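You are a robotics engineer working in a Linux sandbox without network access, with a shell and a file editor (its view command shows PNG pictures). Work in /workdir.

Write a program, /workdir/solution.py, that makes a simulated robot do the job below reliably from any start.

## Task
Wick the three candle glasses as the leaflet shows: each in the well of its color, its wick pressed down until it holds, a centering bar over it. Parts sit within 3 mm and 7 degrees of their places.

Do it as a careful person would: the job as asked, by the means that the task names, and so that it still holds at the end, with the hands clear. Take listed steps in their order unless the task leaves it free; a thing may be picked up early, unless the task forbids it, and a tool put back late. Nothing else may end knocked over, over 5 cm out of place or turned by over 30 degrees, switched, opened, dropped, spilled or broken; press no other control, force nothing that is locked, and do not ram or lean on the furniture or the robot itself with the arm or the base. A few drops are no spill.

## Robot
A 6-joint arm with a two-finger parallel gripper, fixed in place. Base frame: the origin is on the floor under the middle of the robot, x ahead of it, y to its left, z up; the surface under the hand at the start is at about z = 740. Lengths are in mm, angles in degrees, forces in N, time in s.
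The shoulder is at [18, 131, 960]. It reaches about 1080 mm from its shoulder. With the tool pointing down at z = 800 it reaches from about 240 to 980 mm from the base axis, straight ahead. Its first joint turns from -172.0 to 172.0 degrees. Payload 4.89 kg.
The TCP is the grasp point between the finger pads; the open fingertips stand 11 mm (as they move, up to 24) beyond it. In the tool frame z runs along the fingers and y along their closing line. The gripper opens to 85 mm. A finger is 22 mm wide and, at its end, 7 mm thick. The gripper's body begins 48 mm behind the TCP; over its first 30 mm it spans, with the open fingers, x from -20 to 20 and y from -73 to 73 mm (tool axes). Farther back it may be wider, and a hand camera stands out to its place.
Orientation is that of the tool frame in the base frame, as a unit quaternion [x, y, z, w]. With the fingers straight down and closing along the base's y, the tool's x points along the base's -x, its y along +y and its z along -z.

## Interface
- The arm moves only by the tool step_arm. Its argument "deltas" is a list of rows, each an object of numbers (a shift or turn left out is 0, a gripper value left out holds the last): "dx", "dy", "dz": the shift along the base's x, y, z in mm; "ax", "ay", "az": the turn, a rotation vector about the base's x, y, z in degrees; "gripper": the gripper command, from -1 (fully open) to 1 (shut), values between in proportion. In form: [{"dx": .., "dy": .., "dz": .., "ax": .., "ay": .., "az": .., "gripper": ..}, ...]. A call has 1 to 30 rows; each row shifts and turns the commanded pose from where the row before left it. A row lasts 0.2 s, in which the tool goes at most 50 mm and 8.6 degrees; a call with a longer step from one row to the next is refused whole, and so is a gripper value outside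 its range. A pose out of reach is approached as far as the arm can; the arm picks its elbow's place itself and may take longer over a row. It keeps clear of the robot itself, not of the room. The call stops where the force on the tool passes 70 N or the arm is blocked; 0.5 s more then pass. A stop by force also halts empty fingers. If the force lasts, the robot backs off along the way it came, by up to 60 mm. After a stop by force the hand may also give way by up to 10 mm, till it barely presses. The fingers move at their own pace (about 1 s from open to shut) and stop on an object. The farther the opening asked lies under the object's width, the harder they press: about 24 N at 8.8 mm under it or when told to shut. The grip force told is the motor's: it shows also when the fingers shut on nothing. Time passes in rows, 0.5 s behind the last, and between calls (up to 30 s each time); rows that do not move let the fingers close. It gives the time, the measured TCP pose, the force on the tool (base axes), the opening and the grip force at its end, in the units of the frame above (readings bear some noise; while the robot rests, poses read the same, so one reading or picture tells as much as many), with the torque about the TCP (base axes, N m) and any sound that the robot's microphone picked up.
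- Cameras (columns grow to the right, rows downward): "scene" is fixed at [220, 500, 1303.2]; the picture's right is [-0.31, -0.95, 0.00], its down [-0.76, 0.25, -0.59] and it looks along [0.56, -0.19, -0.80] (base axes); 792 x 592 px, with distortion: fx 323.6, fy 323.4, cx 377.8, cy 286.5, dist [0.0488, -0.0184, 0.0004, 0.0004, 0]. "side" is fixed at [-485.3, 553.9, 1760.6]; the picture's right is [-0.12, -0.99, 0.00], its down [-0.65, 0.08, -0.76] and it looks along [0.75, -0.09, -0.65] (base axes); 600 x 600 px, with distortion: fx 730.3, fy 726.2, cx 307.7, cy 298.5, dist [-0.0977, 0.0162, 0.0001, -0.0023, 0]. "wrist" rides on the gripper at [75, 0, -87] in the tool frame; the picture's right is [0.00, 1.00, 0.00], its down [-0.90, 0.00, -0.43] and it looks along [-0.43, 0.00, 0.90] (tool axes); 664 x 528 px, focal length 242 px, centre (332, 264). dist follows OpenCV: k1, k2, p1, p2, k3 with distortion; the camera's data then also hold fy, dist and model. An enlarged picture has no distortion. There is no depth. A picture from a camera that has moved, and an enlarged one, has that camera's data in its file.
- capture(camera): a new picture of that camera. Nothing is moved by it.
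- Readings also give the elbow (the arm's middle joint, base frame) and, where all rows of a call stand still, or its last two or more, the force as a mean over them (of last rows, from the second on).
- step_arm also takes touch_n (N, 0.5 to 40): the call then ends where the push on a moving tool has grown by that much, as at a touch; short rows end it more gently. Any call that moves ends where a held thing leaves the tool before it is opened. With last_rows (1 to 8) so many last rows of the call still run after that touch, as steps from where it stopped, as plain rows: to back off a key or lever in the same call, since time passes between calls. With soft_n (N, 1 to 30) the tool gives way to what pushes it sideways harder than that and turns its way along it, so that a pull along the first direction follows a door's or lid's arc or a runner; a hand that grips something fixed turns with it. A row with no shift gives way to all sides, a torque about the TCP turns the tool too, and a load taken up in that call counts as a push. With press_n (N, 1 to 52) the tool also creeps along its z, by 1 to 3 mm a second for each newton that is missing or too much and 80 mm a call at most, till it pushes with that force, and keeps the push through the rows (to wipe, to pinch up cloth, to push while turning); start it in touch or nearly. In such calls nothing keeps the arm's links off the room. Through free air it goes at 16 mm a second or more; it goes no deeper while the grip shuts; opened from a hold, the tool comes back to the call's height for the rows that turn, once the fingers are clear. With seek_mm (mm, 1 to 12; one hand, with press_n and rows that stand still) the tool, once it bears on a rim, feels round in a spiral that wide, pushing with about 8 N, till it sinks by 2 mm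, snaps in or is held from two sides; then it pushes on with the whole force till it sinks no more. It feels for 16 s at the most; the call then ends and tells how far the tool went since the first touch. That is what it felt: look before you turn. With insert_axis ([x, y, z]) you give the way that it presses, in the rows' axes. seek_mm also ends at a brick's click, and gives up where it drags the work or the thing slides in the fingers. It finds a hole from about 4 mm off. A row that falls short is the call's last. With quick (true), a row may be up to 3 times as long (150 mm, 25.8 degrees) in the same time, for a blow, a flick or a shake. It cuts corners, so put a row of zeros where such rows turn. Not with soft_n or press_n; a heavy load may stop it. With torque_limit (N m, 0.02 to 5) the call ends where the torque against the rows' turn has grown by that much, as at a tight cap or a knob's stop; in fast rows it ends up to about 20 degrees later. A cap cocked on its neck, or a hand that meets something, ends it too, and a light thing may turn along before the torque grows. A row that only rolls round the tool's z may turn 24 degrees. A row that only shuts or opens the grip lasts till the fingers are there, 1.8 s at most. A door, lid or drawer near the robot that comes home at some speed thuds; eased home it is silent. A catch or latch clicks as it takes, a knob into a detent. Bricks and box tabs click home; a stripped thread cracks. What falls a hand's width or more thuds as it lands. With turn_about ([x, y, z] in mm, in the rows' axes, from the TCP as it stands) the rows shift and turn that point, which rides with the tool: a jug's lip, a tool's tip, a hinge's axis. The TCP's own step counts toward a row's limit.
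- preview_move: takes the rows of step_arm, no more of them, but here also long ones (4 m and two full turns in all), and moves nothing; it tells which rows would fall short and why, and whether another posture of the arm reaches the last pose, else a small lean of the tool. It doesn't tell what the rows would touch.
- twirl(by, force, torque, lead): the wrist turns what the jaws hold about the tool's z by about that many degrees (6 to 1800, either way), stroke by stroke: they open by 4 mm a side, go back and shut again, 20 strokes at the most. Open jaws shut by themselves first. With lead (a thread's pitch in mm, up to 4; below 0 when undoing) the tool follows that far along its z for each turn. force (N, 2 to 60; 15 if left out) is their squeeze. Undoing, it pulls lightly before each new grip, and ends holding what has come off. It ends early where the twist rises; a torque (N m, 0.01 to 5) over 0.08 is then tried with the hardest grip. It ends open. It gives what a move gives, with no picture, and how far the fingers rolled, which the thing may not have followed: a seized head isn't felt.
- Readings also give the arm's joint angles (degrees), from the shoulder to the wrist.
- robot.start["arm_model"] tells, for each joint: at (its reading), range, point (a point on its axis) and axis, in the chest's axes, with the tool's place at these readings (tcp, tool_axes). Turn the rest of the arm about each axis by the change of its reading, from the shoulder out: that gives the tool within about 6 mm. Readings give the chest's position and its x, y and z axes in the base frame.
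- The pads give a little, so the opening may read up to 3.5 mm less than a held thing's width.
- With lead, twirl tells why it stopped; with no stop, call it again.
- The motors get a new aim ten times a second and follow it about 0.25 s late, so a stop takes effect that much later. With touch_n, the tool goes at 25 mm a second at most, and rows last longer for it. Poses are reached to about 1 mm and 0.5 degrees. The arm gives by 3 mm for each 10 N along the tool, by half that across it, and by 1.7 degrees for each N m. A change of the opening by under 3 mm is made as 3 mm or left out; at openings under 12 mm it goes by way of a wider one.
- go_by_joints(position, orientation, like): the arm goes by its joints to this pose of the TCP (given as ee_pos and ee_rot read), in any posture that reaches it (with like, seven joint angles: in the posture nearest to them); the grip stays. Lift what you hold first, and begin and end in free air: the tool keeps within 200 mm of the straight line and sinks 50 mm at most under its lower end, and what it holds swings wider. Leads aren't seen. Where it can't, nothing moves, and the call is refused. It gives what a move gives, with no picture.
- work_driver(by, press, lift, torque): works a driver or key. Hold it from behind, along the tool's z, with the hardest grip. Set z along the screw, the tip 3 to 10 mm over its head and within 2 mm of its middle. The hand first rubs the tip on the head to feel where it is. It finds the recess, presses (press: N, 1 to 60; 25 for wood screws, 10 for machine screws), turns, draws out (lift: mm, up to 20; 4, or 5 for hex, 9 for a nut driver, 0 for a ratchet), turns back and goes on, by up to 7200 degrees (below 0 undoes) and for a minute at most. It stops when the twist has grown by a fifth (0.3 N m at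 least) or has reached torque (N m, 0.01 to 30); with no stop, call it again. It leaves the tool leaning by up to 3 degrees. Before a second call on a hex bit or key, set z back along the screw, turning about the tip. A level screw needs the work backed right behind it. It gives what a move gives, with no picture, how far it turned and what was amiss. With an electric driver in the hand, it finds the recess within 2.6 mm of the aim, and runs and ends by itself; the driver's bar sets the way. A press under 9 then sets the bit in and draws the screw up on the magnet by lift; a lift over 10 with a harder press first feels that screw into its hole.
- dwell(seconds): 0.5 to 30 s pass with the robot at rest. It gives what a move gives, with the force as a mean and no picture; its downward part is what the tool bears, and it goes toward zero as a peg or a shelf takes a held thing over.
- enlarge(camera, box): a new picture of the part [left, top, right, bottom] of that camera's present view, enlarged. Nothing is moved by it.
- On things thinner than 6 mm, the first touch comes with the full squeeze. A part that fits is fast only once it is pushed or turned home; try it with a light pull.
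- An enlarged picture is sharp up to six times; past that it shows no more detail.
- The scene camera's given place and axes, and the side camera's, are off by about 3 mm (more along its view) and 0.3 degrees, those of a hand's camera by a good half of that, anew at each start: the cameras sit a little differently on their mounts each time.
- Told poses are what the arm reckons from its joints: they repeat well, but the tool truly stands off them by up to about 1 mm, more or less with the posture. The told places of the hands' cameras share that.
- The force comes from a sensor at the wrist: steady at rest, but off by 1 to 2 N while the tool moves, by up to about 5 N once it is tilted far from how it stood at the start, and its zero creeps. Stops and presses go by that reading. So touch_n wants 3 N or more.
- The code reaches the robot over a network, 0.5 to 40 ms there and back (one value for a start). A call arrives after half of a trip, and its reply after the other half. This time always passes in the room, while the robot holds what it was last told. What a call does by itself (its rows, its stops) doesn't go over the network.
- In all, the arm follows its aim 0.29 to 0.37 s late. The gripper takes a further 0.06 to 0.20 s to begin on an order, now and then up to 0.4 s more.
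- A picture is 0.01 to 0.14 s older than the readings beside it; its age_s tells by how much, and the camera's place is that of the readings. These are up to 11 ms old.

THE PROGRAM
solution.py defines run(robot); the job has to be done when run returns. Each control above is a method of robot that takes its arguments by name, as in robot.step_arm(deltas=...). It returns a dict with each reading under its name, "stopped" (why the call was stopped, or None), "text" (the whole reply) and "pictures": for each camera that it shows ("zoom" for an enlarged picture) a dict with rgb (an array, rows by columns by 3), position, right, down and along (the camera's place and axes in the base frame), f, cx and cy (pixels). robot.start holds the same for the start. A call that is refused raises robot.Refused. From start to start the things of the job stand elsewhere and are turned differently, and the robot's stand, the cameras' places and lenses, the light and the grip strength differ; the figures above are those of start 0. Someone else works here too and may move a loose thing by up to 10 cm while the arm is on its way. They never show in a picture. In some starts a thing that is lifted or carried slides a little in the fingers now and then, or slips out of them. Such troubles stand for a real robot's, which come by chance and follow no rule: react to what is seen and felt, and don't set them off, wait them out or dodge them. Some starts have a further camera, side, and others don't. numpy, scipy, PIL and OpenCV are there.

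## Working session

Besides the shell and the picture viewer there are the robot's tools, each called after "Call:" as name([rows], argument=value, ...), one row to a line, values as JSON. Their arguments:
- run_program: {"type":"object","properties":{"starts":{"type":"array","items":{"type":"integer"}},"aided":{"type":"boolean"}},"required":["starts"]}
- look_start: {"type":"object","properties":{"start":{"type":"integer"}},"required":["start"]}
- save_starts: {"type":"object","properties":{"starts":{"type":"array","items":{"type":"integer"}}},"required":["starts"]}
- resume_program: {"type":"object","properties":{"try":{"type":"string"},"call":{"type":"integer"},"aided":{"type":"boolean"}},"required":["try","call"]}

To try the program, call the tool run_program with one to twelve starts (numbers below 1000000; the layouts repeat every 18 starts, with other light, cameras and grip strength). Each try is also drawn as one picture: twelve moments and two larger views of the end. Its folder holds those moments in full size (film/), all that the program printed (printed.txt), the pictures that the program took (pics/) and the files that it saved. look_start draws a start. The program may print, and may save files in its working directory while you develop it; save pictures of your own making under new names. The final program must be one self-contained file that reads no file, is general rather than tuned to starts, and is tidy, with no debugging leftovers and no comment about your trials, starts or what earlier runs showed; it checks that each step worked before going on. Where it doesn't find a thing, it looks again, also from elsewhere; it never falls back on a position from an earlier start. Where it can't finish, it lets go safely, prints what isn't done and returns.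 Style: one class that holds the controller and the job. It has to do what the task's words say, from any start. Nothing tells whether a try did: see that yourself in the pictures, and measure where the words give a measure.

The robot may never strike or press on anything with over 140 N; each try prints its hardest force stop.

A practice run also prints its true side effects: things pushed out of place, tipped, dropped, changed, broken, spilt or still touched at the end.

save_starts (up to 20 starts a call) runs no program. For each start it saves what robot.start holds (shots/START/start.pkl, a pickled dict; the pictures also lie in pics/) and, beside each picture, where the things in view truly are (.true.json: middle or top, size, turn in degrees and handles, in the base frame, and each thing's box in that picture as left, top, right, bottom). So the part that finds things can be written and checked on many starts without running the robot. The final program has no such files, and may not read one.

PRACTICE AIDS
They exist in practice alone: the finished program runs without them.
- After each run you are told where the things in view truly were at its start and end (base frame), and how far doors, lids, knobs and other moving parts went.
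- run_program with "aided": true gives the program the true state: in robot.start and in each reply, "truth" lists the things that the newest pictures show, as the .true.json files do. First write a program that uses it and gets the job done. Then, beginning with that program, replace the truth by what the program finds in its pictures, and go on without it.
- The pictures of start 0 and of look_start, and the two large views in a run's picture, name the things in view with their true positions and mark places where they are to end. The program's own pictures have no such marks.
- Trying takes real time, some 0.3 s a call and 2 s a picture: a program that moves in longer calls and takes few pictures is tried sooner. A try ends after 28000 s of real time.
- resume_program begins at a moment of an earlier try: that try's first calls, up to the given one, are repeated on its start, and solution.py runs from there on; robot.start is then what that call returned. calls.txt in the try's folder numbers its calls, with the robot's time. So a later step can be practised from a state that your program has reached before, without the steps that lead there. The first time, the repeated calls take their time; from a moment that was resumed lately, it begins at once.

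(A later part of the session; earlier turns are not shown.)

```bash
cd /workdir && sed -n 330,720p solution.py
```

```text
        for (score, pose), turn in product(self.search(views, kind, centre, 600, 3), turns):
            pose, share = self.fit_on_table(views, kind, self.turned(pose, (0, 0, turn)), reaches)
            if share > 0.33:
                matches.append((score * share, pose))
        return max(matches, key=lambda match: match[0])[1]

    def calibrate(self):
        """Find the camera's true mounting and the tray's pose from close views from several sides.

        Gives two wide views taken on the way.
        """
        top = self.apply(self.tray.pose, self.rectangle(*self.TRAY))
        across = self.heading(self.tray.pose[:, 1])
        close, wide = [], []
        for turn, lean in ((0, 25), (75, 0), (0, 0), (-75, 0), (-160, -15)):
            self.travel(self.viewpoint(top.mean(0), 270, across + turn, lean))
            close.append(self.zoom(top))
            if abs(turn) == 75:
                wide.append(self.capture())

        def vary(start, values):
            self.mount = self.pose(values[4:7], values[7:])
            return start @ self.pose(values[:3], (0, 0, values[3]))

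        spreads = (10, 10, 3, 10, 3, 3, 5, 0.3, 0.3, 0.3)
        pose, share = self.fit(close, "tray", self.tray.pose, vary, spreads, (8, 5, 3, 1.5, 1, 1))
        if share < 0.6:
            raise RuntimeError("the tray could not be measured")
        self.tray.pose, self.table = pose, pose[2, 3]
        return wide

    def read_labels(self, views):
        """Give each well the colour of its label."""
        x0, x1, y0, y1 = self.LABEL
        patch = np.mgrid[x0 + 3:x1 - 2:2, y0 + 2:y1 - 1:2, self.TRAY[4]:self.TRAY[4] + 1]

        def match(x, colour):
            label = self.apply(self.tray.pose, patch.reshape(3, -1).T + (x, 0, 0))
            return sum(self.sample(self.colours(view)[colour], self.project(view, label)).mean()
                       for view in views)

        order = max(permutations(self.WELL_X), key=lambda xs: sum(map(match, xs, self.HUES)))
        if sorted(map(match, order, self.HUES))[1] < 0.3:
            raise RuntimeError("the labels of the wells could not be told apart")
        for colour, x in zip(self.HUES, order):
            self.wells[colour] = self.tray.pose @ self.pose((x, 0, self.WELL_FLOOR))

    def update(self, views, centre, radius):
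        """Bring the loose things near centre up to date. Gives those that the views show."""
        shown = []
        for kind in ("stand", *self.HUES, "bar"):
            known = [thing for thing in self.all_of(kind) if not thing.placed]
            count = (len(self.WELL_X) if kind == "bar" else 1) - len(self.all_of(kind)) + len(known)
            if not count:
                continue
            found = []
            for score, pose in self.search(views, kind, centre, radius, count + 2):
                pose, share = self.fit_on_table(views, kind, pose, (10, 6, 3, 2))
                if share > 0.4:
                    found.append((score * share, pose))
            found = [pose for _, pose in sorted(found, key=lambda item: -item[0])[:count]]
            found.sort(key=lambda pose: min((self.distance(pose, t.pose) for t in known), default=0))
            for pose in found:
                old = min(known, key=lambda thing: self.distance(pose, thing.pose), default=None)
                room = len(self.all_of(kind)) < (len(self.WELL_X) if kind == "bar" else 1)
                if old is None or (room and self.distance(pose, old.pose) > 20):
                    shown.append(self.add(kind, pose))
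                elif len(views) > 1 or self.distance(pose, old.pose) < 150:
                    self.shift(old, pose)
                    known = [thing for thing in known if thing is not old]
                    shown.append(old)
        return shown

    def locate(self, kind):
        """A loose part of this kind, just seen from close by. One that is astray comes first."""
        for turn, spread, radius in ((0, 26, 540), (70, 16, 680), (-70, 40, 600), (140, 30, 520)):
            views = []
            loose = [thing for thing in self.all_of(kind) if not thing.placed]
            if loose:
                first = min(loose, key=lambda t: (not t.astray, self.distance(t.pose, self.tray.pose)))
                pose = first.pose
                yaw = self.heading(pose[:2, 3] - self.base) + turn
                self.travel(self.viewpoint(pose[:3, 3], 300, yaw), self.FULL_OPENING)
                views.append(self.capture())
                shown = self.update(views, pose, 180)
                if first.astray:
                    if self.recover(first, yaw - turn / 2):
                        return first
                else:
                    loose = [thing for thing in self.all_of(kind)
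                             if any((thing.stand or thing) is other for other in shown)]
                    if loose:
                        return min(loose, key=lambda thing: self.distance(thing.pose, pose))
            self.update(views + self.survey(self.tray.pose, spread, radius), self.tray.pose, 600)
        raise RuntimeError("it was not found")

    def recover(self, thing, yaw):
        """Look for a part from three sides, widely and then closely. True if it was found."""
        pose = thing.pose
        for radius, distance, least in ((170, 320, 0.3), (70, 250, 0.48)):
            centre = self.apply(pose, self.middle(thing.kind))
            space = np.vstack([self.circle(radius, z, corners=8) + (*centre[:2], 0) for z in
                               (self.table, self.apply(pose, self.corners(thing.kind))[:, 2].max())])
            views = []
            for turn in (-100, 0, 100):
                self.travel(self.viewpoint(centre, distance, yaw + turn, 20), self.FULL_OPENING)
                views.append(self.zoom(space, 0))
            pose, share = self.find_in_space(views, thing, pose, radius)
            if share < least:
                return False
        thing.pose, thing.stand = pose, None
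        return True

    def measure(self, thing):
        """Take a thing's exact pose from an enlarged view."""
        view = self.zoom(self.apply(thing.pose, self.corners(thing.kind)))
        pose = thing.pose
        if not thing.astray:
            pose, _ = self.fit_on_table([view], thing.kind, pose, (6, 3))
        pose, share = self.fit_on_table([view], thing.kind, pose, (2, 1.5, 1), thing.kind not in self.HUES)
        if share < 0.45:
            raise RuntimeError("it is not where it was")
        self.shift(thing, pose)
    # ------------------------------------------------------------------ geometry

    @staticmethod
    def pose(position=(0, 0, 0), turn=(0, 0, 0)):
        """A pose from a position and a rotation (a matrix, or a rotation vector in degrees)."""
        pose = np.eye(4)
        is_matrix = np.ndim(turn) == 2
        pose[:3, :3] = turn if is_matrix else Rotation.from_rotvec(turn, degrees=True).as_matrix()
        pose[:3, 3] = position
        return pose

    @staticmethod
    def apply(pose, points):
        return np.asarray(points, float) @ pose[:3, :3].T + pose[:3, 3]

    @staticmethod
    def turn_between(start, end):
        """Rotation vector (base axes, degrees) that takes one pose's axes to another's."""
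        return Rotation.from_matrix(end[:3, :3] @ start[:3, :3].T).as_rotvec(degrees=True)

    @staticmethod
    def heading(vector):
        return np.degrees(np.arctan2(vector[1], vector[0]))

    @staticmethod
    def wrap(angle):
        return (angle + 180) % 360 - 180

    @staticmethod
    def distance(a, b):
        return np.linalg.norm(a[:3, 3] - b[:3, 3])

    @staticmethod
    def tilt(pose):
        return np.degrees(np.arccos(np.clip(pose[2, 2], -1, 1)))

    def raised(self, pose, height):
        return self.pose((0, 0, height)) @ pose

    def turned(self, pose, turn):
        """The pose turned about its own origin by a rotation vector in the base axes."""
        return self.pose(pose[:3, 3], self.pose(turn=turn)[:3, :3] @ pose[:3, :3])

    def tool_pose(self, position, yaw, lean=0.0, roll=0.0):
        """Fingers down, the camera looking toward yaw; lean tips the fingers that way."""
        tilt = Rotation.from_euler("ZYX", [yaw, -lean, roll], degrees=True).as_matrix()
        return self.pose(position, tilt @ self.TOOL_DOWN)

    @staticmethod
    def circle(radius, z, x=0.0, corners=48):
        angle = np.linspace(0, 2 * np.pi, corners, endpoint=False)
        return np.c_[x + radius * np.cos(angle), radius * np.sin(angle), np.full(corners, z)]

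    @staticmethod
    def rectangle(x0, x1, y0, y1, z):
        return np.array([[x0, y0, z], [x1, y0, z], [x1, y1, z], [x0, y1, z]], float)

    def corners(self, kind):
        """Points, in the thing's own frame, whose convex hull is its outline."""
        if kind in self.HUES:
            rings = ((self.GLASS_RADIUS - 2, 0), (self.GLASS_RADIUS, 2),
                     (self.GLASS_RADIUS, self.GLASS_HEIGHT - 1.2),
                     (self.GLASS_RADIUS - 1, self.GLASS_HEIGHT))
            return np.vstack([self.circle(radius, z) for radius, z in rings])
        if kind == "wick":
            return np.vstack([self.circle(self.TAB_RADIUS, 0, corners=24), (0, 0, self.WICK_LENGTH)])
        if kind == "leaflet":
            half, back, top = self.LEAFLET_HALF, self.LEAFLET_BACK, self.LEAFLET_HEIGHT
            return np.array([[-half, 0, 0], [half, 0, 0], [half, back, top], [-half, back, top]])
        *sides, top = {"tray": self.TRAY, "stand": self.STAND, "bar": self.BAR}[kind]
        foot = self.BAR_STEP if kind == "bar" else 0
        return np.vstack([self.rectangle(*sides, foot), self.rectangle(*sides, top)])

    def bar_faces(self):
        """The bar's outlines face by face, each with the face's outward direction."""
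        _, end, _, side, top = self.BAR
        step, boss = self.BAR_STEP, self.BAR_BOSS
        half = np.array([(boss - 1, 0), (boss - 1, step), (end, step), (end, top)])
        profile = np.insert(np.vstack([half, half[::-1] * (-1, 1)]), 1, side, 1)
        tip = np.array([(end, y, z) for y, z in ((side, step), (side, top), (-side, top), (-side, step))])
        faces = [((0, 0, 1), self.rectangle(*self.BAR)),
                 ((0, 0, 1), self.circle(self.BAR_HOLE, top, corners=12)),
                 ((0, 0, -1), self.circle(self.BAR_FUNNEL, 0, corners=16)),
                 ((0, 0, -1), self.rectangle(-boss, boss, -side, side, 0))]
        for sign in (1, -1):
            faces += [((0, sign, 0), profile * (1, sign, 1)), ((sign, 0, 0), tip * (sign, 1, 1)),
                      ((0, 0, -1), self.rectangle(sign * boss, sign * end, -side, side, step))]
        return faces

    def middle(self, kind):
        """The middle of a glass, wick or bar, in its own frame."""
        return np.array([0, 0, self.corners(kind)[:, 2].max() / 2])

    def lowest(self, tool, load):
        """The height of a held thing's lowest point at this pose of the tool."""
        return self.apply(tool @ load.hold, self.surface(load.kind))[:, 2].min()

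    def surface(self, kind):
        """Points spread over the thing, in its own frame, to keep the hand clear of."""
        if kind in self.HUES:
            levels = np.linspace(0, self.GLASS_HEIGHT, 7)
            return np.vstack([self.circle(self.GLASS_RADIUS, z, corners=24) for z in levels])
        if kind == "wick":
            stem = np.linspace((0, 0, 0), (0, 0, self.WICK_LENGTH), 16)
            return np.vstack([stem, self.corners(kind)])
        if kind == "leaflet":
            half, back, top = self.LEAFLET_HALF, self.LEAFLET_BACK, self.LEAFLET_HEIGHT
            x, s = (a.ravel() for a in np.meshgrid(np.linspace(-half, half, 25),
                                                   np.linspace(-1, 1, 41)))
            return np.c_[x, back * (1 + s), top * (1 - abs(s))]
        x0, x1, y0, y1, top = {"tray": self.TRAY, "stand": self.STAND, "bar": self.BAR}[kind]
        x, y, z = np.meshgrid(np.linspace(x0, x1, int(x1 - x0) // 8 + 1),
                              np.linspace(y0, y1, int(y1 - y0) // 8 + 1), (0, top))
        shell = (z == top) | (kind == "bar")
        return np.c_[x[shell], y[shell], z[shell]]

    # ------------------------------------------------------------------ pictures

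    def make_view(self, picture):
        """A picture of the hand camera with its told pose and a mask that leaves out the hand."""
        axes = np.c_[picture["right"], picture["down"], picture["along"]]
        view = SimpleNamespace(
            rgb=picture["rgb"].astype(np.float32) + 4, colours=None,
            told=self.pose(picture["position"], Rotation.from_matrix(axes).as_matrix()),
            lens=np.array([[picture["f"], 0, picture["cx"] - 0.5],
                           [0, picture["f"], picture["cy"] - 0.5], [0, 0, 1]]))
        view.free = np.ones(view.rgb.shape[:2], np.float32)
        for low, high in (*self.finger_boxes(self.opening), ((-20, -73, -78), (20, 73, -53))):
            box = np.array(np.meshgrid(*zip(low, high))).reshape(3, -1).T
            self.blank(view, view.free, self.apply(self.tool, box))
        return view

    def camera(self, view):
        return view.told @ self.mount

    def project(self, view, points):
        local = self.apply(np.linalg.inv(self.camera(view)), points)
        return (local @ view.lens.T)[..., :2] / np.maximum(local[..., 2:], 10)

    def blank(self, view, mask, points):
        """Zero the mask where the convex hull of the points shows."""
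        pixels = np.clip(self.project(view, points), -2e4, 2e4).round().astype(np.int32)
        cv2.fillConvexPoly(mask, cv2.convexHull(pixels), 0)

    @staticmethod
    def sample(image, pixels):
        pixels = np.asarray(pixels, np.float32)
        grid = pixels.reshape(-1, pixels.shape[-2], 2)
        values = cv2.remap(image, grid[..., 0], grid[..., 1], cv2.INTER_LINEAR)
        return values.reshape(pixels.shape[:-1] + image.shape[2:])

    def capture(self):
        return self.make_view(self.robot.capture(camera="wrist")["pictures"]["wrist"])

    def zoom(self, points, margin=12):
        """An enlarged view of the points, and of margin mm around them."""
        here = SimpleNamespace(told=self.tool @ self.told_mount, lens=self.lens)
        points = np.atleast_2d(points)
        pixels = self.project(here, points)
        extra = margin * self.lens[0, 0] / np.linalg.norm(points.mean(0) - here.told[:3, 3])
        low = np.clip(pixels.min(0) - extra, 0, self.picture_size - 60)
        high = np.clip(pixels.max(0) + extra, low + 60, self.picture_size)
        reply = self.robot.enlarge(camera="wrist", box=[int(edge) for edge in (*low, *high)])
        return self.make_view(reply["pictures"]["zoom"])

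    def take_white(self, view):
        """The table's grey counts as neutral. It is the commonest of the light, greyish colours."""
        rgb = view.rgb[(view.free > 0) & (view.rgb.mean(2) > 85)]
        self.white = np.ones(3)
        for spread in (0.1, 0.06, 0.04, 0.03):
            tint = np.log(rgb / self.white).std(1)
            self.white = np.median(rgb[tint <= max(spread, np.percentile(tint, 10))], 0)

    def colours(self, view):
        """For each kind of surface, an image of how well each pixel matches it (0 to 1)."""
        if view.colours is not None:
            return view.colours

        def ramp(values, start, end):
            return np.clip((values - start) / (end - start), 0, 1).astype(np.float32)

        def near(centre, width):
            return ramp(abs(self.wrap(hue - centre)) / width, 1.5, 1)

        balanced = cv2.GaussianBlur(view.rgb, (0, 0), 0.7) / self.white
        r, g, b = np.log(balanced).transpose(2, 0, 1)
        u, v = r - (g + b) / 2, 0.866 * (g - b)
        hue, strength, light = np.degrees(np.arctan2(v, u)), np.hypot(u, v), balanced.mean(2)
        grey = (strength < 0.06) & (view.free > 0) & (light > 0.45)
        if grey.mean() > 0.05:
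            light /= np.median(light[grey])
        faded = ramp(view.rgb[..., 0], 240, 255) * ramp(strength, 0.9, 0.8)  # red is clipped
        view.colours = {
            "yellow": near(self.HUES["yellow"], 9) * ramp(strength, 0.3, 0.45),
            "green": near(self.HUES["green"], 36) * ramp(strength, 0.1, 0.17),
            "blue": near(self.HUES["blue"], 24) * ramp(strength, 0.12, 0.22),
            "bar": near(26 + 10 * faded, 10 + 6 * faded) * ramp(strength, 0.35, 0.5) * ramp(light, 0.55, 0.7),
            "stand": near(20, 20) * ramp(strength, 0.12, 0.22) * ramp(light, 0.75, 0.62),
            "tray": near(52, 16) * ramp(strength, 0.1, 0.16) * ramp(light, 0.9, 1.1),
            "leaflet": ramp(strength, 0.2, 0.14) * ramp(light, 1.05, 1.25),
            "table": ramp(strength, 0.14, 0.09) * ramp(light, 0.4, 0.55) * ramp(light, 1.3, 1.15)}
        view.colours["yellow"] *= np.maximum(ramp(light, 1.05, 0.9), ramp(strength, 0.55, 0.7))
        for kind in ("tray", "leaflet"):  # these are the first to glare in a bright picture
            view.colours[kind] = np.maximum(view.colours[kind], ramp(view.rgb.min(2), 225, 250))
        return view.colours

    # ------------------------------------------------------------------ coarse search

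    def template(self, kind, yaw, cell):
        """Top-view masks of a thing and of the band around it, and the heights they hold at."""
        boxes = {"tray": self.TRAY, "stand": self.STAND, "bar": self.BAR,
                 "leaflet": (-self.LEAFLET_HALF, self.LEAFLET_HALF, 0, 24, 8)}
        if kind in self.HUES:
            size, heights = self.GLASS_RADIUS, (4, 33, 62)
        else:
            x0, x1, y0, y1, top = boxes[kind]
            size, heights = np.hypot(x1, y1 - y0), (top - 2,)
        span = int((size + 30) / cell)
        north, east = np.mgrid[-span:span + 1, -span:span + 1] * cell
        cos, sin = np.cos(np.radians(yaw)), np.sin(np.radians(yaw))
        x, y = cos * east + sin * north, cos * north - sin * east
        if kind in self.HUES:
            gap = np.hypot(x, y) - self.GLASS_RADIUS
        else:
            gap = np.maximum.reduce([x0 - x, x - x1, y0 - y, y - y1])
        inside, band = gap < -1, (gap > 4) & (gap < 18)
        if kind == "leaflet":
            band &= y < y1
        if kind == "tray":
            x0, x1, y0, y1 = self.LABEL
            along = np.min([abs(x - middle) for middle in self.WELL_X], 0)
            marks = (along < x1) & (y > y0) & (y < y1) | (np.hypot(along, y) < self.WELL_RADIUS)
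            inside, band = inside & ~marks, band | marks
        return [(mask / mask.sum()).astype(np.float32) for mask in (inside, band)], heights

    def top_view(self, view, image, height, origin, cell, cells):
        """An image of the view laid on a square grid at this height over the table."""
        plane = np.array([[cell, 0, origin[0]], [0, cell, origin[1]],
                          [0, 0, self.table + height], [0, 0, 1]])
        warp = view.lens @ np.linalg.inv(self.camera(view))[:3] @ plane
        flat = cv2.warpPerspective(image, warp, (cells, cells),
                                   flags=cv2.INTER_LINEAR | cv2.WARP_INVERSE_MAP)
        flat[np.tensordot(warp[2, 1::-1], np.indices((cells, cells)), 1) < -warp[2, 2]] = 0
        return np.atleast_3d(flat).transpose(2, 0, 1)

    def outline_table(self, views):
        """The table is the hull of the largest patch that has its grey in all views."""
        cell, cells = 8.0, 170
        origin = self.tray.pose[:2, 3] - cell * cells / 2
        seen, grey = sum(
            self.top_view(view, np.dstack([view.free, view.free * self.colours(view)["table"]]),
                          0, origin, cell, cells) for view in views)
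        mask = cv2.morphologyEx((grey > 0.7 * seen).astype(np.uint8), cv2.MORPH_OPEN, np.ones((5, 5)))
        patches, _ = cv2.findContours(mask, cv2.RETR_EXTERNAL, cv2.CHAIN_APPROX_SIMPLE)
        if patches:
            hull = cv2.convexHull(max(patches, key=cv2.contourArea))
            self.table_outline = (origin + cell * hull).astype(np.float32)

    def inside_table(self, point):
        """How far a point lies within the table's edge."""
        if self.table_outline is None:
            return np.inf
        return cv2.pointPolygonTest(self.table_outline, (float(point[0]), float(point[1])), True)

    def search(self, views, kind, centre, radius, most=2):
        """Scores and poses near centre where a thing's colour and shape show on the table."""
        cell = 4.0 if kind in ("tray", "leaflet") else 3.0
        (inside, _), heights = self.template(kind, 0, cell)
```

```bash
cd /workdir && sed -n 720,1060p solution.py
```

```text
        (inside, _), heights = self.template(kind, 0, cell)
        border = len(inside) // 2
        cells = int(2 * radius / cell) + 2 * border
        origin = centre[:2, 3] - cell * cells / 2
        total = np.zeros((3, cells, cells), np.float32)
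        for view in views:
            usable = view.free.copy()
            for thing in self.things:
                if thing.placed or thing.kind in ("tray", "leaflet"):
                    self.blank(view, usable, self.apply(thing.pose, self.corners(thing.kind)))
            colours = self.colours(view)
            layers = np.dstack([usable, usable * colours[kind], usable * colours["table"]])
            for height in heights:
                total += self.top_view(view, layers, height, origin, cell, cells) / len(heights)
        seen, match, table = total
        weight = np.minimum(seen, 1)
        match, table = (layer * weight / np.maximum(seen, 1e-3) for layer in (match, table))

        def blur(layer, mask):
            return cv2.filter2D(layer, -1, mask, borderType=cv2.BORDER_CONSTANT)

        yaws = {"tray": range(0, 360, 5), "leaflet": range(0, 360, 4),
                "stand": range(0, 180, 6), "bar": range(0, 180, 9)}.get(kind, (0,))
        best, best_yaw = np.zeros((2, cells, cells), np.float32)
        for yaw in yaws:
            (inside, band), _ = self.template(kind, yaw, cell)
            around = np.maximum(blur(weight, band), 0.2)
            score = (blur(match, inside) / np.maximum(blur(weight, inside), 0.6)
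                     - blur(match, band) / around)
            score *= np.clip(blur(table, band) / around / 0.3, 0, 1)
            best_yaw[score > best] = yaw
            best = np.maximum(best, score)
        found = []
        best[best < cv2.dilate(best, np.ones((5, 5)))] = 0
        best = np.pad(best[border:-border, border:-border], border)
        while len(found) < most and best.max() > 0.3:
            row, column = np.unravel_index(best.argmax(), best.shape)
            yaw, place = float(best_yaw[row, column]), origin + cell * np.array([column, row])
            if self.inside_table(place) > 0 or kind == "leaflet":
                found.append((best.max(), self.pose((*place, self.table), (0, 0, yaw))))
            axes = (int(75 / cell), int(18 / cell)) if kind == "bar" else (int(45 / cell),) * 2
            cv2.ellipse(best, (int(column), int(row)), axes, yaw, 0, 360, 0, -1)
        return found

    def thin_lines(self, view, distance):
        """An image of where lines as thin as a wick at this distance show, light or dark."""
        size = int(1.1 * self.WICK_WIDTH * view.lens[0, 0] / distance) * 2 + 3
        disc = cv2.getStructuringElement(cv2.MORPH_ELLIPSE, (size, size))
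        light = np.log(cv2.GaussianBlur(view.rgb.mean(2), (0, 0), 0.8))
        bright, dark = (cv2.morphologyEx(light, shape, disc)
                        for shape in (cv2.MORPH_TOPHAT, cv2.MORPH_BLACKHAT))
        on_tray = cv2.dilate(self.colours(view)["tray"], disc)
        return np.clip((np.maximum(bright, dark * on_tray) - 0.03) / 0.1, 0, 1)

    def votes(self, views, thing, origin, cell, shape):
        """For each cell of a grid in space, how well all views show a part of this kind there."""
        middle = origin + cell * np.array(shape) / 2
        left, right, front, _, top = self.TRAY
        printed = [self.apply(self.tray.pose, self.rectangle(left, right, front - 4, self.LABEL[3], top))]
        printed += [self.apply(sheet.pose, self.corners("leaflet")) for sheet in self.all_of("leaflet")]
        votes = np.ones(shape)
        for view in views:
            if thing.kind == "wick":
                image = self.thin_lines(view, np.linalg.norm(view.told[:3, 3] - middle))
            else:
                image = self.colours(view)[thing.kind]
            plain = view.free.copy()
            for points in printed:
                self.blank(view, plain, points)
            image = image * (0.2 * view.free + 0.8 * plain)
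            layers = [self.top_view(view, image, cell * level, origin, cell, shape[0])
                      for level in range(shape[2])]
            votes *= 0.15 + np.concatenate(layers).T
        glasses = [other for other in self.things if other.kind in self.HUES]
        cells = ((self.obstacles(thing, *glasses) - origin) / cell).round().astype(int)
        taken = np.zeros(shape, bool)
        taken[tuple(cells[((cells >= 0) & (cells < shape)).all(1)].T)] = True
        return votes * ~ndimage.maximum_filter(taken, 5)

    def search_space(self, views, thing, centre, radius):
        """Poses of the lines in space (x along them) that look most like the part."""
        cell = 2.0
        origin = np.array([*(centre[:2] - radius), self.table])
        shape = (int(2 * radius / cell),) * 2 + (int(140 / cell),)
        length, blur, most = {"bar": (2 * self.BAR[1], 2.5, 2), "wick": (self.WICK_LENGTH - 6, 0.6, 6)
                              }.get(thing.kind, (self.GLASS_HEIGHT / 2, 8, 1))
        count = int(length / cell)
        votes = self.votes(views, thing, origin, cell, shape)
        votes = ndimage.gaussian_filter(votes, blur, mode="constant")
        pairs = np.random.default_rng(0).choice(np.argsort(votes, axis=None)[-3000:], (2, 30000))
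        first, second = np.stack(np.unravel_index(pairs, shape), axis=-1)
        apart = np.linalg.norm(second - first, axis=1)
        good = (apart > 8) & (apart < count)
        ways = (second - first)[good] / apart[good, None]
        lines = first[good, None] + np.arange(-count, count + 1)[:, None] * ways[:, None]
        along = ndimage.map_coordinates(votes, lines.transpose(2, 0, 1), order=1)
        scores = ndimage.uniform_filter1d(along, count, mode="constant")
        middles = origin + cell * lines[np.arange(len(lines)), scores.argmax(1)]
        scores, found = scores.max(1), []
        while len(found) < most and scores.max(initial=0) > 0.1:
            middle, way = middles[scores.argmax()], ways[scores.argmax()]
            level = np.cross(way, (1e-3, 1e-4, 1))
            level /= np.linalg.norm(level)
            found.append(self.pose(middle, np.c_[way, level, np.cross(way, level)]))
            scores[np.linalg.norm(middles - middle, axis=1) < 30] = 0
        return found

    def find_in_space(self, views, thing, last, radius):
        """The pose of a part near its last one, and the share of its outline that lies on edges."""
        kind, middle = thing.kind, self.pose(self.middle(thing.kind))
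        if kind == "bar":
            turns, shifts = [(spin, 0, 0) for spin in range(0, 360, 45)], [0]
            spreads, reaches = (3, 3, 3, 10, 4, 4), (6, 4, 2.5, 1.5, 1, 0.8)
        elif kind == "wick":
            turns, shifts = [(0, 90, 0), (0, -90, 0)], np.arange(-36, 37, 1.5)
            spreads, reaches = (1, 1, 2, 1.5, 1.5, 0.1), (1.5, 1, 0.8)
        else:
            turns = np.vstack([self.circle(tilt, 0, corners=count)
                               for tilt, count in ((0, 1), (45, 6), (90, 8), (135, 6), (180, 1))])
            shifts, spreads, reaches = [0], (5, 5, 5, 10, 10, 0.1), (8, 5, 3, 2, 1.5, 1)

        def vary(start, values):
            return start @ middle @ self.pose(values[:3], values[3:]) @ np.linalg.inv(middle)

        def scores(maps, poses):
            return np.mean([self.edge_scores(view, edges, kind, poses[len(poses) // 2], poses)
                            for view, edges in zip(views, maps)], 0)

        coarse, fine = ([self.edge_maps(view, spread) for view in views] for spread in (1.5, 0.1))
        nearby = np.array([self.pose(shift) @ last
                           for shift in np.mgrid[-24:25:2, -24:25:2, 0:25:3].reshape(3, -1).T])
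        guesses = [last, nearby[scores(coarse, nearby).argmax()]]
        for line, turn in product(self.search_space(views, thing, (last @ middle)[:3, 3], radius), turns):
            poses = np.array([line @ self.pose((x, 0, 0), turn) for x in shifts]) @ np.linalg.inv(middle)
            guesses.append(poses[scores(coarse, poses).argmax()])
        fits = [self.fit(views, kind, guess, vary, spreads, reaches, True) for guess in guesses]
        return max(fits, key=lambda fit: scores(fine, fit[0][None])[0] + fit[1] / 4)

    # ------------------------------------------------------------------ fitting outlines

    def contrast(self, view, kind, fine=False):
        """An image in which the thing is brighter than its surroundings; if fine, all colours."""
        rgb = cv2.GaussianBlur(view.rgb, (0, 0), 0.8) / self.white
        r, g, b = np.log(rgb).transpose(2, 0, 1)
        if fine:
            return np.dstack([(r + g + b) / 6, r - g, 0.7 * (g - b)])
        if kind in ("tray", "leaflet"):
            return rgb.mean(2)
        if kind in ("bar", "stand"):
            return 1.5 * (r - g)
        darkest = np.minimum.reduce([r, g, b])
        return 0.5 * np.maximum.reduce([r, g, b]) - darkest

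    def outlines(self, view, kind, pose, fine=False):
        """Closed lines on the thing, in its own frame, with its bright side always on one hand.

        If fine, lines inside its silhouette are added.
        """
        def silhouette(corners):
            pixels = self.project(view, self.apply(pose, corners)).astype(np.float32)
            return corners[cv2.convexHull(pixels, clockwise=True, returnPoints=False).ravel()]

        if kind == "tray":
            top = self.TRAY[4]
            label = self.rectangle(*self.LABEL, top + 0.3)
            return ([self.rectangle(*self.TRAY)]
                    + [self.circle(self.WELL_RADIUS, top, x)[::-1] for x in self.WELL_X]
                    + [label[::-1] + (x, 0, 0) for x in self.WELL_X])
        if kind == "stand":
            sockets = [self.circle(self.SOCKET_RADIUS, self.STAND[4], x) for x in self.SOCKET_X]
            return [self.rectangle(*self.STAND)] + (sockets if fine else [])
        if kind == "wick":
            stem = [self.circle(self.WICK_WIDTH / 2, z, corners=16) for z in (8, self.WICK_LENGTH)]
            return [self.circle(self.TAB_RADIUS, 1), silhouette(np.vstack(stem))]
        if fine and kind == "bar":
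            eye = self.apply(np.linalg.inv(pose), self.camera(view)[:3, 3])
            return [line for outward, line in self.bar_faces() if (eye - line[0]) @ outward > 0]
        lines = [silhouette(self.corners(kind))]
        if fine:
            lines += [self.circle(self.GLASS_RADIUS - self.GLASS_WALL, self.GLASS_HEIGHT - 0.7)]
        return lines

    def outline_points(self, view, kind, pose, fine):
        """Points along the outlines, their pixels, and the outward normals in the picture."""
        lines = self.outlines(view, kind, pose, fine)
        starts, ends = (np.vstack([np.roll(line, shift, 0) for line in lines]) for shift in (0, -1))
        spacing = 8 if kind == "leaflet" else 2.5
        counts = np.maximum(np.linalg.norm(ends - starts, axis=1) // spacing, 1).astype(int)
        share = np.concatenate([(np.arange(n) + 0.5) / n for n in counts])[:, None]
        sides = np.repeat(ends - starts, counts, 0)
        points = np.repeat(starts, counts, 0) + share * sides
        pixels = self.project(view, self.apply(pose, points))
        along = self.project(view, self.apply(pose, points + 0.01 * sides)) - pixels
        along /= np.linalg.norm(along, axis=1, keepdims=True) + 1e-9
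        return points, pixels, along[:, ::-1] * (-1, 1)

    def edges(self, view, image, kind, pose, reach):
        """Points of the outlines, the picture's edges within reach mm of them, and their normals.

        Also gives how many points could be looked at.
        """
        fine = image.ndim == 3
        points, pixels, outward = self.outline_points(view, kind, pose, fine)
        along = outward[:, ::-1] * (1, -1)
        depth = self.apply(np.linalg.inv(self.camera(view)) @ pose, points)[:, 2]
        scale = view.lens[0, 0] / np.median(depth)
        width = np.ceil(max(reach * scale, 1.5)) + 1.5
        offsets = np.arange(-width, width + 0.1, 0.5)
        rays = pixels[:, None] + offsets[:, None] * outward[:, None]
        profile = np.mean([self.sample(image, rays + k * along[:, None]) for k in (-1.5, 0, 1.5)], 0)
        drop, offsets = profile[:, :-4] - profile[:, 4:], offsets[2:-2]
        if fine:
            drop = np.linalg.norm(drop, axis=2)
        peak = (drop * np.exp(-0.5 * (offsets / width) ** 2)).argmax(1)
        peak = np.clip(peak, 1, len(offsets) - 2)
        a, b, c = (drop[np.arange(len(points)), peak + k] for k in (-1, 0, 1))
        shift = offsets[peak] + np.clip(0.25 * (a - c) / np.minimum(a - 2 * b + c, -1e-6), -1, 1)
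        visible = (self.sample(view.free, rays).min(1) > 0.99) & (depth > 20)
        good = visible & (b > 0.035)
        found = pixels + shift[:, None] * outward
        return points[good], found[good], outward[good] / max(scale, 1.5), visible.sum()

    def fit(self, views, kind, pose, vary, spreads, reaches, fine=False):
        """Lay a thing's outlines on the edges in the views.

        vary(pose, values) gives the pose changed by the free values, which are expected to lie
        within spreads. Returns the pose and the share of its visible outline that lies on edges.
        """
        images = [self.contrast(view, kind, fine) for view in views]
        values, spreads = np.zeros(len(spreads)), np.asarray(spreads, float)
        for reach in reaches:
            now = vary(pose, values)
            edges = [self.edges(view, image, kind, now, reach) for view, image in zip(views, images)]
            if sum(len(edge[0]) for edge in edges) < 12:
                return pose, 0.0

            def misses(trial):
                moved = vary(pose, trial)
                parts = [((self.project(view, self.apply(moved, points)) - found) * normals).sum(1)
                         for view, (points, found, normals, _) in zip(views, edges)]
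                return np.concatenate(parts + [0.15 * trial / spreads])

            result = least_squares(misses, values, bounds=(-3 * spreads, 3 * spreads),
                                   loss="cauchy", f_scale=0.2 * reach, max_nfev=12)
            values = result.x
        on_edge = (abs(result.fun[:-len(spreads)]) < 0.5).sum()
        return vary(pose, values), on_edge / max(sum(edge[3] for edge in edges), 40)

    def fit_on_table(self, views, kind, pose, reaches, fine=False):
        def slide(start, values):
            return self.pose((*values[:2], 0)) @ self.turned(start, (0, 0, values[2]))
        return self.fit(views, kind, pose, slide, (10, 10, 10), reaches, fine)

    def edge_maps(self, view, spread=0.1):
        """For eight directions, how clearly an edge across that direction shows near each pixel."""
        image = cv2.GaussianBlur(self.contrast(view, None, True), (0, 0), 1)
        down, right = np.gradient(image, axis=(0, 1))
        slopes = np.array([np.linalg.norm(np.cos(angle) * right + np.sin(angle) * down, axis=2)
                           for angle in np.arange(8) * np.pi / 8], np.float32)
        slopes = np.maximum(slopes - np.roll(slopes, 4, 0), 0)
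        window = (15 + int(6 * spread),) * 2
        return np.array([cv2.GaussianBlur(clear, (0, 0), spread) - cv2.blur(clear, window)
                         for clear in slopes / (slopes + 0.025)]) * (1 + spread / 3)

    def edge_scores(self, view, maps, kind, pose, others):
        """How well the thing's outlines, as they show at pose, lie on edges at the other poses."""
        points, _, normals = self.outline_points(view, kind, pose, True)
        turn = np.round(np.arctan2(normals[:, 1], normals[:, 0]) * 8 / np.pi).astype(int) % 8
        rows, columns = view.free.shape
        scores = []
        for poses in np.array_split(others, len(others) // 500 + 1):
            moved = points @ poses[:, :3, :3].transpose(0, 2, 1) + poses[:, None, :3, 3]
            column, row = self.project(view, moved).round().astype(int).transpose(2, 0, 1)
            inside = (row >= 0) & (row < rows) & (column >= 0) & (column < columns)
            row, column = row * inside, column * inside
            scores.append((maps[turn, row, column] * view.free[row, column] * inside).mean(1))
        return 1.25 * np.concatenate(scores)

    def tip_scores(self, view, poses):
        """How clearly a held wick's tip shows at the poses: dark against the slit between the pads."""
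        light = np.log(cv2.GaussianBlur(view.rgb.mean(2), (0, 0), 1.5))
        heights = self.WICK_LENGTH + np.array([[-2], [2]])
        pixels = self.project(view, poses[:, None, :3, 3] + heights * poses[:, None, :3, 2])
        column, row = np.clip(pixels, 0, np.array(light.shape[::-1]) - 1).astype(int).T
        return np.clip(light[row[1], column[1]] - light[row[0], column[0]], 0, 0.5) / 3

    def find_hold(self, thing, pushed):
        """How the held thing sits in the hand. It can slide between the pads, and swing if pushed."""
        start = self.tool @ thing.hold
        points = self.apply(start, self.corners(thing.kind))
        view = self.zoom(np.vstack([points, points - (0, 0, 30)]))
        pose, share = self.fit_in_hand(view, thing.kind, start, pushed)
        if share < 0.45:
            raise RuntimeError("it does not show in the hand")
        return np.linalg.inv(self.tool) @ pose

    def fit_in_hand(self, view, kind, start, pushed):
        """The held thing's pose, searched round start, and the share of its outline on edges."""
        if kind == "wick":
            spreads, shifts = (0.4, 0.5, 0.3, 0.1), np.mgrid[-2:3:2, -1:2, -45:31:1.25]
        else:
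            spreads, shifts = (2, 0.5, 2, 2 if pushed else 0.4), np.mgrid[-6:7:1.5, -1:2, -36:5:1.5]
            view.free[:] = 1  # the part covers the fingers more than they cover it
        side = self.tool[:3, 1]
        ahead = np.cross(side, (0, 0, 1))
        pads = self.pose(self.apply(self.tool, (0, 0, 10)))

        def slide(pose, values):
            shift = self.pose(values[0] * ahead + values[1] * side + (0, 0, values[2]))
            return shift @ self.turned(pads, values[3] * side) @ np.linalg.inv(pads) @ pose

        def scores(maps, pose, others):
            swings = np.linalg.norm(others[:, :3, 2] - start[:3, 2], axis=1)
            doubt = np.minimum((0.15 if pushed else 2) * swings, 0.2)
            tip = self.tip_scores(view, others) if kind == "wick" else 0
            return self.edge_scores(view, maps, kind, pose, others) + tip - doubt

        swung = np.array([slide(start, (0, 0, 0, angle)) for angle in range(-24, 25)])
        trials = np.repeat(swung[:, None], shifts[0].size, 1)
        trials[..., :3, 3] += shifts.reshape(3, -1).T @ (ahead, side, (0, 0, 1))
        trials = trials.reshape(-1, 4, 4)
        coarse = scores(self.edge_maps(view, 3), start, trials)
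        guesses = [start]
        for _ in range(8):
            guesses.append(trials[coarse.argmax()])
            coarse[np.linalg.norm((trials - guesses[-1]) * (30, 30, 30, 1), axis=(1, 2)) < 2.5] = -1
        fits = [self.fit([view], kind, guess, slide, spreads, (1.5, 1, 0.7), True) for guess in guesses]
        maps = self.edge_maps(view)
        fine = [scores(maps, pose, pose[None])[0] + share / 4 for pose, share in fits]
        fine[0] += 0.06
        return fits[int(np.argmax(fine))]
    # ------------------------------------------------------------------ planning

    def pinches(self, thing):
        """Ways to pinch a part: cost, point and closing direction in its own frame, and width."""
        if thing.kind == "bar":
            _, end, _, side, top = self.BAR
            ways = [(abs(x) / 12, x, (0, 1, 0), 2 * side) for x in (0, -12, 12, -24, 24, -32, 32)]
            ways += [(12, 0, (1, 0, 0), 2 * end), (12, 0, (0, 0, 1), top)]
            return [(cost, (x, 0, top / 2), sign * np.array(closing), width)
                    for cost, x, closing, width in ways for sign in (1, -1)]
```

```bash
cd /workdir && sed -n 1060,1380p solution.py
```

```text
                    for cost, x, closing, width in ways for sign in (1, -1)]
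        if thing.kind == "wick":
            width, top = self.WICK_WIDTH, self.WICK_LENGTH
            depths = (45,) if self.tilt(thing.pose) > 60 else (20, 4)
        else:
            width, top, depths = 2 * self.GLASS_RADIUS, self.GLASS_HEIGHT, (18,)
        return [(3 * rank, (0, 0, top - depth), closing, width)
                for rank, depth in enumerate(depths) for closing in self.circle(1, 0, corners=36)]

    def plan_grasp(self, thing):
        """The grasp that is in reach, keeps clear of the others and lets the part be set upright."""
        floor = self.apply(thing.pose, self.surface(thing.kind))[:, 2].min()
        options = []
        for cost, point, closing, width in self.pinches(thing):
            closing = thing.pose[:3, :3] @ closing
            if abs(closing[2]) > (0.1 if self.tilt(thing.pose) > 60 and width < 5 else 0.5):
                continue
            tip = self.finger_reach(width)
            for lean in range(-60, 41, 5):
                tool = self.tool_pose((0, 0, 0), self.heading(closing) - 90, lean,
                                      np.degrees(np.arcsin(closing[2])))
                tool[:3, 3] = self.apply(thing.pose, point)
                tool[:3, 3] -= (tip - 1.5) * tool[:3, 2] if thing.kind == "bar" else 0
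                corner = self.apply(tool, self.rectangle(-11.5, 11.5, 0, 0, tip))[:, 2].min()
                tool[2, 3] += max(floor + 2 - corner, 0)
                up = thing.pose[:3, 2] @ tool[:3, :3]
                later = np.degrees(np.arctan2(-up[0], -up[2]))
                if self.tilt(thing.pose) > 135 and width > 60:  # a bar turns over by way of its side
                    later -= 90 * np.sign(later)
                useless = abs(up[1]) > 0.5 or not -62 < later < 38
                effort = cost + (abs(lean) + abs(later)) / 10 + 10 * abs(closing[2]) + 40 * useless
                for tight, spare in enumerate((14, 7) if thing.kind == "bar" else (20, 10)):
                    options.append((effort + tight, tool, min(width + spare, self.FULL_OPENING), width))
        best = self.choose(options, self.obstacles(thing))
        if best is None:
            raise RuntimeError("it cannot be reached")
        return SimpleNamespace(tool=best[1], opening=best[2], width=best[3])

    def plan_placing(self, seat, parking, like=None):
        """The tool pose that puts the held thing on a seat; with like, the one nearest to that."""
        turns = (0, 180) if self.held.kind == "bar" and not parking else range(0, 360, 5)
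        tools = [self.turned(seat, (0, 0, turn)) @ np.linalg.inv(self.held.hold) for turn in turns]
        if like is not None:
            return min(tools, key=lambda tool: np.linalg.norm(self.turn_between(like, tool)))
        beneath = [thing for thing in self.things
                   if thing.placed and np.linalg.norm(thing.pose[:2, 3] - seat[:2, 3]) < 10]
        opening = min(self.opening + 11, self.FULL_OPENING)
        options = [(np.linalg.norm(self.turn_between(self.tool, tool)) / 200, tool, opening)
                   for tool in tools]
        best = self.choose(options, self.obstacles(*beneath))
        if best is None:
            raise RuntimeError("its place cannot be reached with this hold")
        return best[1]

    def parking_seats(self):
        """Poses on a free spot for the held thing, from upright to just as it hangs."""
        kind, now = self.held.kind, self.tool @ self.held.hold
        others = self.obstacles()[::5, :2]

        def cost(spot):
            crowded = max(170 - np.linalg.norm(others - spot, axis=1).min(), 0)
            awkward = max(abs(np.linalg.norm(spot - self.base) - 560) - 100, 0)
            near_edge = max(130 - self.inside_table(spot), 0)
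            return np.linalg.norm(spot - now[:2, 3]) + 6 * (crowded + awkward + near_edge)

        spot = min(np.mgrid[-600:601:30, -600:601:30].reshape(2, -1).T + self.tray.pose[:2, 3], key=cost)
        turns = (0, 25, -25, 90, -90, 105, -105) if kind == "bar" else (0,)
        rests = [self.pose(turn=(turn, 0, 0)) for turn in turns]
        rests.append(self.pose(turn=now[:3, :3]))
        return [self.pose((*spot, self.table + 3 - self.apply(rest, self.surface(kind))[:, 2].min())) @ rest
                for rest in rests]

    def viewpoint(self, point, distance, yaw, lean=0):
        """A tool pose from which the point shows, clear of the fingers, at about that distance."""
        options = []
        for turn, tip, farther in product(range(-180, 180, 15), range(-30, 46, 5), (0, 60, 120)):
            tool = self.tool_pose((0, 0, 0), yaw + turn, tip)
            sight = self.told_mount[:3, 3] + (distance + farther) * np.array([-0.14, 0, 0.99])
            tool[:3, 3] = point - tool[:3, :3] @ sight
            options.append((abs(turn) / 15 + abs(tip - lean) / 10 + farther / 30, tool,
                            self.FULL_OPENING))
        best = self.choose(options, self.obstacles(), margins=(25, 15), lift=0)
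        if best is None:
            raise RuntimeError("there is no free place to look from")
        return best[1]

    def choose(self, options, obstacles, margins=(10, 7, 4, 1.5), lift=80):
        """Of (cost, tool pose, opening, ...), the cheapest that the hand can come down to."""
        best, best_cost = None, np.inf
        for option in sorted(options, key=lambda option: option[0]):
            cost, tool, opening = option[:3]
            if cost >= best_cost:
                break
            arm = self.posture(tool)
            spare = min(arm.spare, self.posture(self.raised(tool, lift)).spare)
            if spare < 0 or abs(arm.roll) > 165 or self.tilt(tool) < 115:
                continue
            if any(self.distance(tool, missed) < 70
                   and np.linalg.norm(self.turn_between(tool, missed)) < 20 for missed in self.missed):
                continue
            cost += abs(arm.roll) / 120 if lift else 0
            for margin in margins:
                total = cost + 6 * (1 - margin / margins[0])
                if total >= best_cost:
                    break
                if self.headroom(tool, opening, obstacles, margin) <= 0:
                    best, best_cost = option, total
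        return best

    def obstacles(self, *ignored):
        clouds = [self.apply(thing.pose, self.surface(thing.kind)) for thing in self.things
                  if not any(thing is other for other in ignored)]
        return np.vstack(clouds + [np.zeros((0, 3))])

    def headroom(self, tool, opening, obstacles, margin, load=None):
        """How far hand, wrist and load must rise from a pose to be over the table and obstacles."""
        joints = self.posture(tool).joints
        parts = [(tool, np.concatenate([self.finger_boxes(opening), self.HAND_BOXES])),
                 (np.eye(4), joints[:, None] + [[-self.JOINT_RADIUS], [self.JOINT_RADIUS]])]
        if load:
            points = self.surface(load.kind)
            parts.append((tool @ load.hold, np.array([[points.min(0), points.max(0)]])))
        rise = -np.inf
        for frame, boxes in parts:
            up = frame[2, :3] + 1e-9
            rise = max(rise, self.table + 1 - frame[2, 3] - (boxes * up).min(1).sum(1).min())
            local = self.apply(np.linalg.inv(frame), obstacles)
            for boxes in (np.array([[boxes.min((0, 1)), boxes.max((0, 1))]]), boxes):
                ends = (local[:, None, None] - boxes - [[-margin], [margin]]) / up
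                enter, leave = ends.min(2).max(2), ends.max(2).min(2)
                local = local[(enter < leave).any(1)]
            rise = max(rise, leave[enter < leave].max(initial=-np.inf))
        return rise

    def read_arm(self, start):
        """Take the arm's link lengths from its model."""
        model = start["arm_model"]
        points = np.array(model["point"]) + start["chest position"]
        axes = np.array(model["axis"])
        self.base, self.shoulder_height = points[0, :2], points[1, 2]
        self.links = [np.linalg.norm(np.cross(points[b] - points[a], axes[1]))
                      for a, b in ((1, 3), (3, 4))]
        self.side_offset = (points[5] - points[0]) @ axes[1]
        self.wrist_offset = abs((points[6] - points[5]) @ axes[5])
        self.tool_length = abs((model["tcp"] - np.array(model["point"][5])) @ axes[6])

    def posture(self, tool):
        """For a tool pose: the first and last joint's angles, the reach to spare, the wrist's joints."""
        along = tool[:3, 2]
        wrist = tool[:3, 3] - self.tool_length * along
        out = wrist[:2] - self.base
        swing = np.arctan2(out[1], out[0]) - np.arcsin(
            self.side_offset / max(np.linalg.norm(out), self.side_offset))
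        side = np.array([-np.sin(swing), np.cos(swing), 0])
        ahead = np.cross(along, side)
        ahead /= np.linalg.norm(ahead)
        bend = wrist - self.wrist_offset * ahead
        forearm = bend - self.side_offset * side
        span = forearm - (*self.base, self.shoulder_height)
        stretch, (upper, lower) = np.linalg.norm(span), self.links
        bow = np.arccos(min((upper ** 2 + stretch ** 2 - lower ** 2) / (2 * upper * stretch), 1))
        elbow_ahead = upper * np.sin(np.arccos(span[2] / stretch) - bow)
        roll = np.degrees(np.arctan2(np.cross(ahead, -tool[:3, 0]) @ along, ahead @ -tool[:3, 0]))
        return SimpleNamespace(swing=np.degrees(swing), roll=roll,
                               spare=min(0.988 * (upper + lower) - stretch, stretch - 220, elbow_ahead + 80),
                               joints=np.array([wrist, bend, forearm]))

    def track(self, goal, bow, spacing):
        """Poses from here to goal along a line that is bowed to one side and kept within reach."""
        start = self.aim
        arms = self.posture(start), self.posture(goal)
        twist = arms[1].swing - arms[0].swing - (arms[1].roll - arms[0].roll)
        rest = self.turn_between(self.turned(start, (0, 0, twist)), goal)
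        rest = self.pose(turn=(0, 0, -twist))[:3, :3] @ rest
        way = goal[:3, 3] - start[:3, 3]
        aside = bow * np.cross(way, (0, 0, 1))
        steps = max(np.linalg.norm(way[:2]) * (1 + abs(bow)) / spacing, abs(twist) / 8,
                    np.linalg.norm(rest) / 5)
        poses = [self.pose(share * way + np.sin(np.pi * share) * aside)
                 @ self.turned(self.turned(start, share * rest), (0, 0, share * twist))
                 for share in np.linspace(0, 1, int(steps) + 2)]
        for pose in poses[1:-1]:
            for _ in range(30):
                out = pose[:2, 3] - self.base
                short = -self.posture(pose).spare
                if short <= 3:
                    break
                inward = 1 if np.linalg.norm(out) > 600 else -1
                pose[:2, 3] -= inward * out / np.linalg.norm(out) * min(short, 20)
        return poses

    def route(self, goal, opening=0, extra=0):
        """The lowest way to goal over everything seen, with extra mm to spare, in short legs.

        A load is carried low and over the table; the empty hand passes high over all parts.
        """
        obstacles, widest, load = self.obstacles(), max(self.opening, opening), self.held
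        margin, spacing = (8, 16) if load else (20, 35)
        best_cost = np.inf
        for bow in (0, 0.15, -0.15, 0.3, -0.3, 0.5, -0.5, 0.8, -0.8):
            poses = self.track(goal, bow, spacing)
            places = np.array([pose[:3, 3] for pose in poses])
            steps = np.linalg.norm(np.diff(places[:, :2], axis=0), axis=1)
            if steps.sum() >= best_cost:
                break
            gone = np.r_[0, steps.cumsum()]
            levels = []
            for pose, near in zip(poses, np.minimum(gone, gone[-1] - gone)):
                rise = self.headroom(pose, widest, obstacles, min(margin, 3 + near / 4), load)
                if load:
                    rise = max(rise, self.table + self.CARRY_HEIGHT - self.lowest(pose, load))
                else:
                    rise = max(rise, 0, self.table + 160 - pose[2, 3])
                levels.append(pose[2, 3] + rise)
            levels = np.maximum(levels[:-1], levels[1:]) + extra
            cost = (steps * (1 + (levels - min(levels.min(), places[:, 2].min())) / 25)).sum()
            if load:
                cost += 100 * sum(self.inside_table(place) < 40 for place in places)
            if cost < best_cost:
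                best_cost, best = cost, (poses, levels)
        legs, last = [[]], self.aim
        for start, end, level in zip(best[0], best[0][1:], best[1]):
            for pose in (start, end):
                legs[-1].append(self.raised(pose, level - pose[2, 3]))
                if self.distance(last, legs[-1][-1]) > 26:
                    last = legs[-1][-1]
                    legs.append([])
        legs[-1].append(goal)
        return legs

    def travel(self, goal, opening=None):
        """Take the empty hand to a pose."""
        poses = [pose for leg in self.route(goal, opening or 0) for pose in leg]
        if not self.move(*poses, opening=opening):
            self.missed.append(goal)
            raise RuntimeError("the arm was stopped on its way")

    # ------------------------------------------------------------------ moving

    def note(self, reply):
        self.tool = self.pose(reply["ee_pos"], Rotation.from_quat(reply["ee_rot"]).as_matrix())
        self.opening = float(np.clip(reply["gripper_width"], 0, self.FULL_OPENING))
        self.force = np.array(reply.get("mean force", reply["ft_force"]), float)
        for line in reply["text"].splitlines():
            if line.startswith("heard"):
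                self.sounds += re.findall("[a-z]+", line)[1:]

    def move(self, *poses, opening=None, pace=45, **options):
        """Go through the poses in straight rows of at most pace mm. False if stopped before."""
        rows = []
        for pose in poses:
            shift, turn = pose[:3, 3] - self.aim[:3, 3], self.turn_between(self.aim, pose)
            count = int(np.ceil(max(np.linalg.norm(shift) / pace, np.linalg.norm(turn) / 8) - 1e-6))
            row = map(float, np.r_[shift, turn] / max(count, 1))
            rows += [dict(zip(("dx", "dy", "dz", "ax", "ay", "az"), row))] * count
            self.aim = pose.copy()
        rows += [{"dz": 0.0}, {"dz": 0.0}]
        if opening is not None:
            rows[0] = {**rows[0], "gripper": self.grip_command(opening)}
        for first in range(0, len(rows), 30):
            reply = self.robot.step_arm(deltas=rows[first:first + 30], **options)
            self.note(reply)
            if reply["stopped"] or "out of reach" in reply["text"]:
                self.aim = self.tool.copy()
                return False
        return True

    def settle(self, goal):
        """Go to a pose in free air and take out what the arm misses it by."""
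        self.move(goal)
        for _ in range(3):
            miss = goal[:3, 3] - self.tool[:3, 3]
            if np.linalg.norm(miss) < 0.6:
                break
            self.move(self.pose(0.7 * miss) @ self.aim)
        self.aim = goal.copy()

    def press_down(self, goal, push):
        """Go down toward goal, giving way sideways, until the load bears this push or snaps home."""
        free_steps = 2
        for _ in range(40):
            above, load = self.tool[2, 3] - goal[2, 3], self.force - self.idle_force
            if load[2] > push or above < 1 or "snap" in self.sounds:
                return
            free_steps = free_steps + 1 if load[2] < 2 else 0
            if free_steps < 3:
                aside = 0.1 * load[:2] * (np.linalg.norm(load[:2]) > 1.5)
                self.move(self.pose((*aside, -1.5)) @ self.aim)
            else:
                depth, pace = (above - 16, 3) if above > 26 else (above, 1.5)
                if not self.move(self.raised(self.aim, -depth), pace=pace, touch_n=3):
                    free_steps = -1

    def feel_down(self, push):
        """Feel round for the hole on whose rim the held thing bears, and press it in."""
        self.note(self.robot.step_arm(deltas=[{"dz": 0.0}] * 3, press_n=push, seek_mm=2,
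                                      insert_axis=[0, 0, -1]))
        self.aim = self.tool.copy()

    def grip_command(self, opening):
        return float(np.clip(1 - 2 * opening / self.FULL_OPENING, -1, 1))

    def grip(self, opening):
        self.note(self.robot.step_arm(deltas=[{"gripper": self.grip_command(opening)}]))

    @staticmethod
    def finger_reach(opening):
        """How far the fingertips stand beyond the TCP at this opening."""
        return np.sqrt(57 ** 2 - (opening / 2 - 6) ** 2) - 32.7

    def finger_boxes(self, opening):
        """Boxes round the pads, the fingers and their links, as low and high corners (tool frame)."""
        pad, tip = opening / 2, self.finger_reach(opening)
        boxes = np.array([[(-11.5, pad, tip - 38), (11.5, pad + 7.5, tip)],
                          [(-8, pad + 3, tip - 38), (8, pad + 15, tip - 4)],
                          [(-20, pad + 1, -60), (20, pad + 31, tip - 36)]])
        return np.concatenate([boxes, np.sort(boxes * (1, -1, 1), axis=1)])


def run(robot):
    CandleWicker(robot).run()
```

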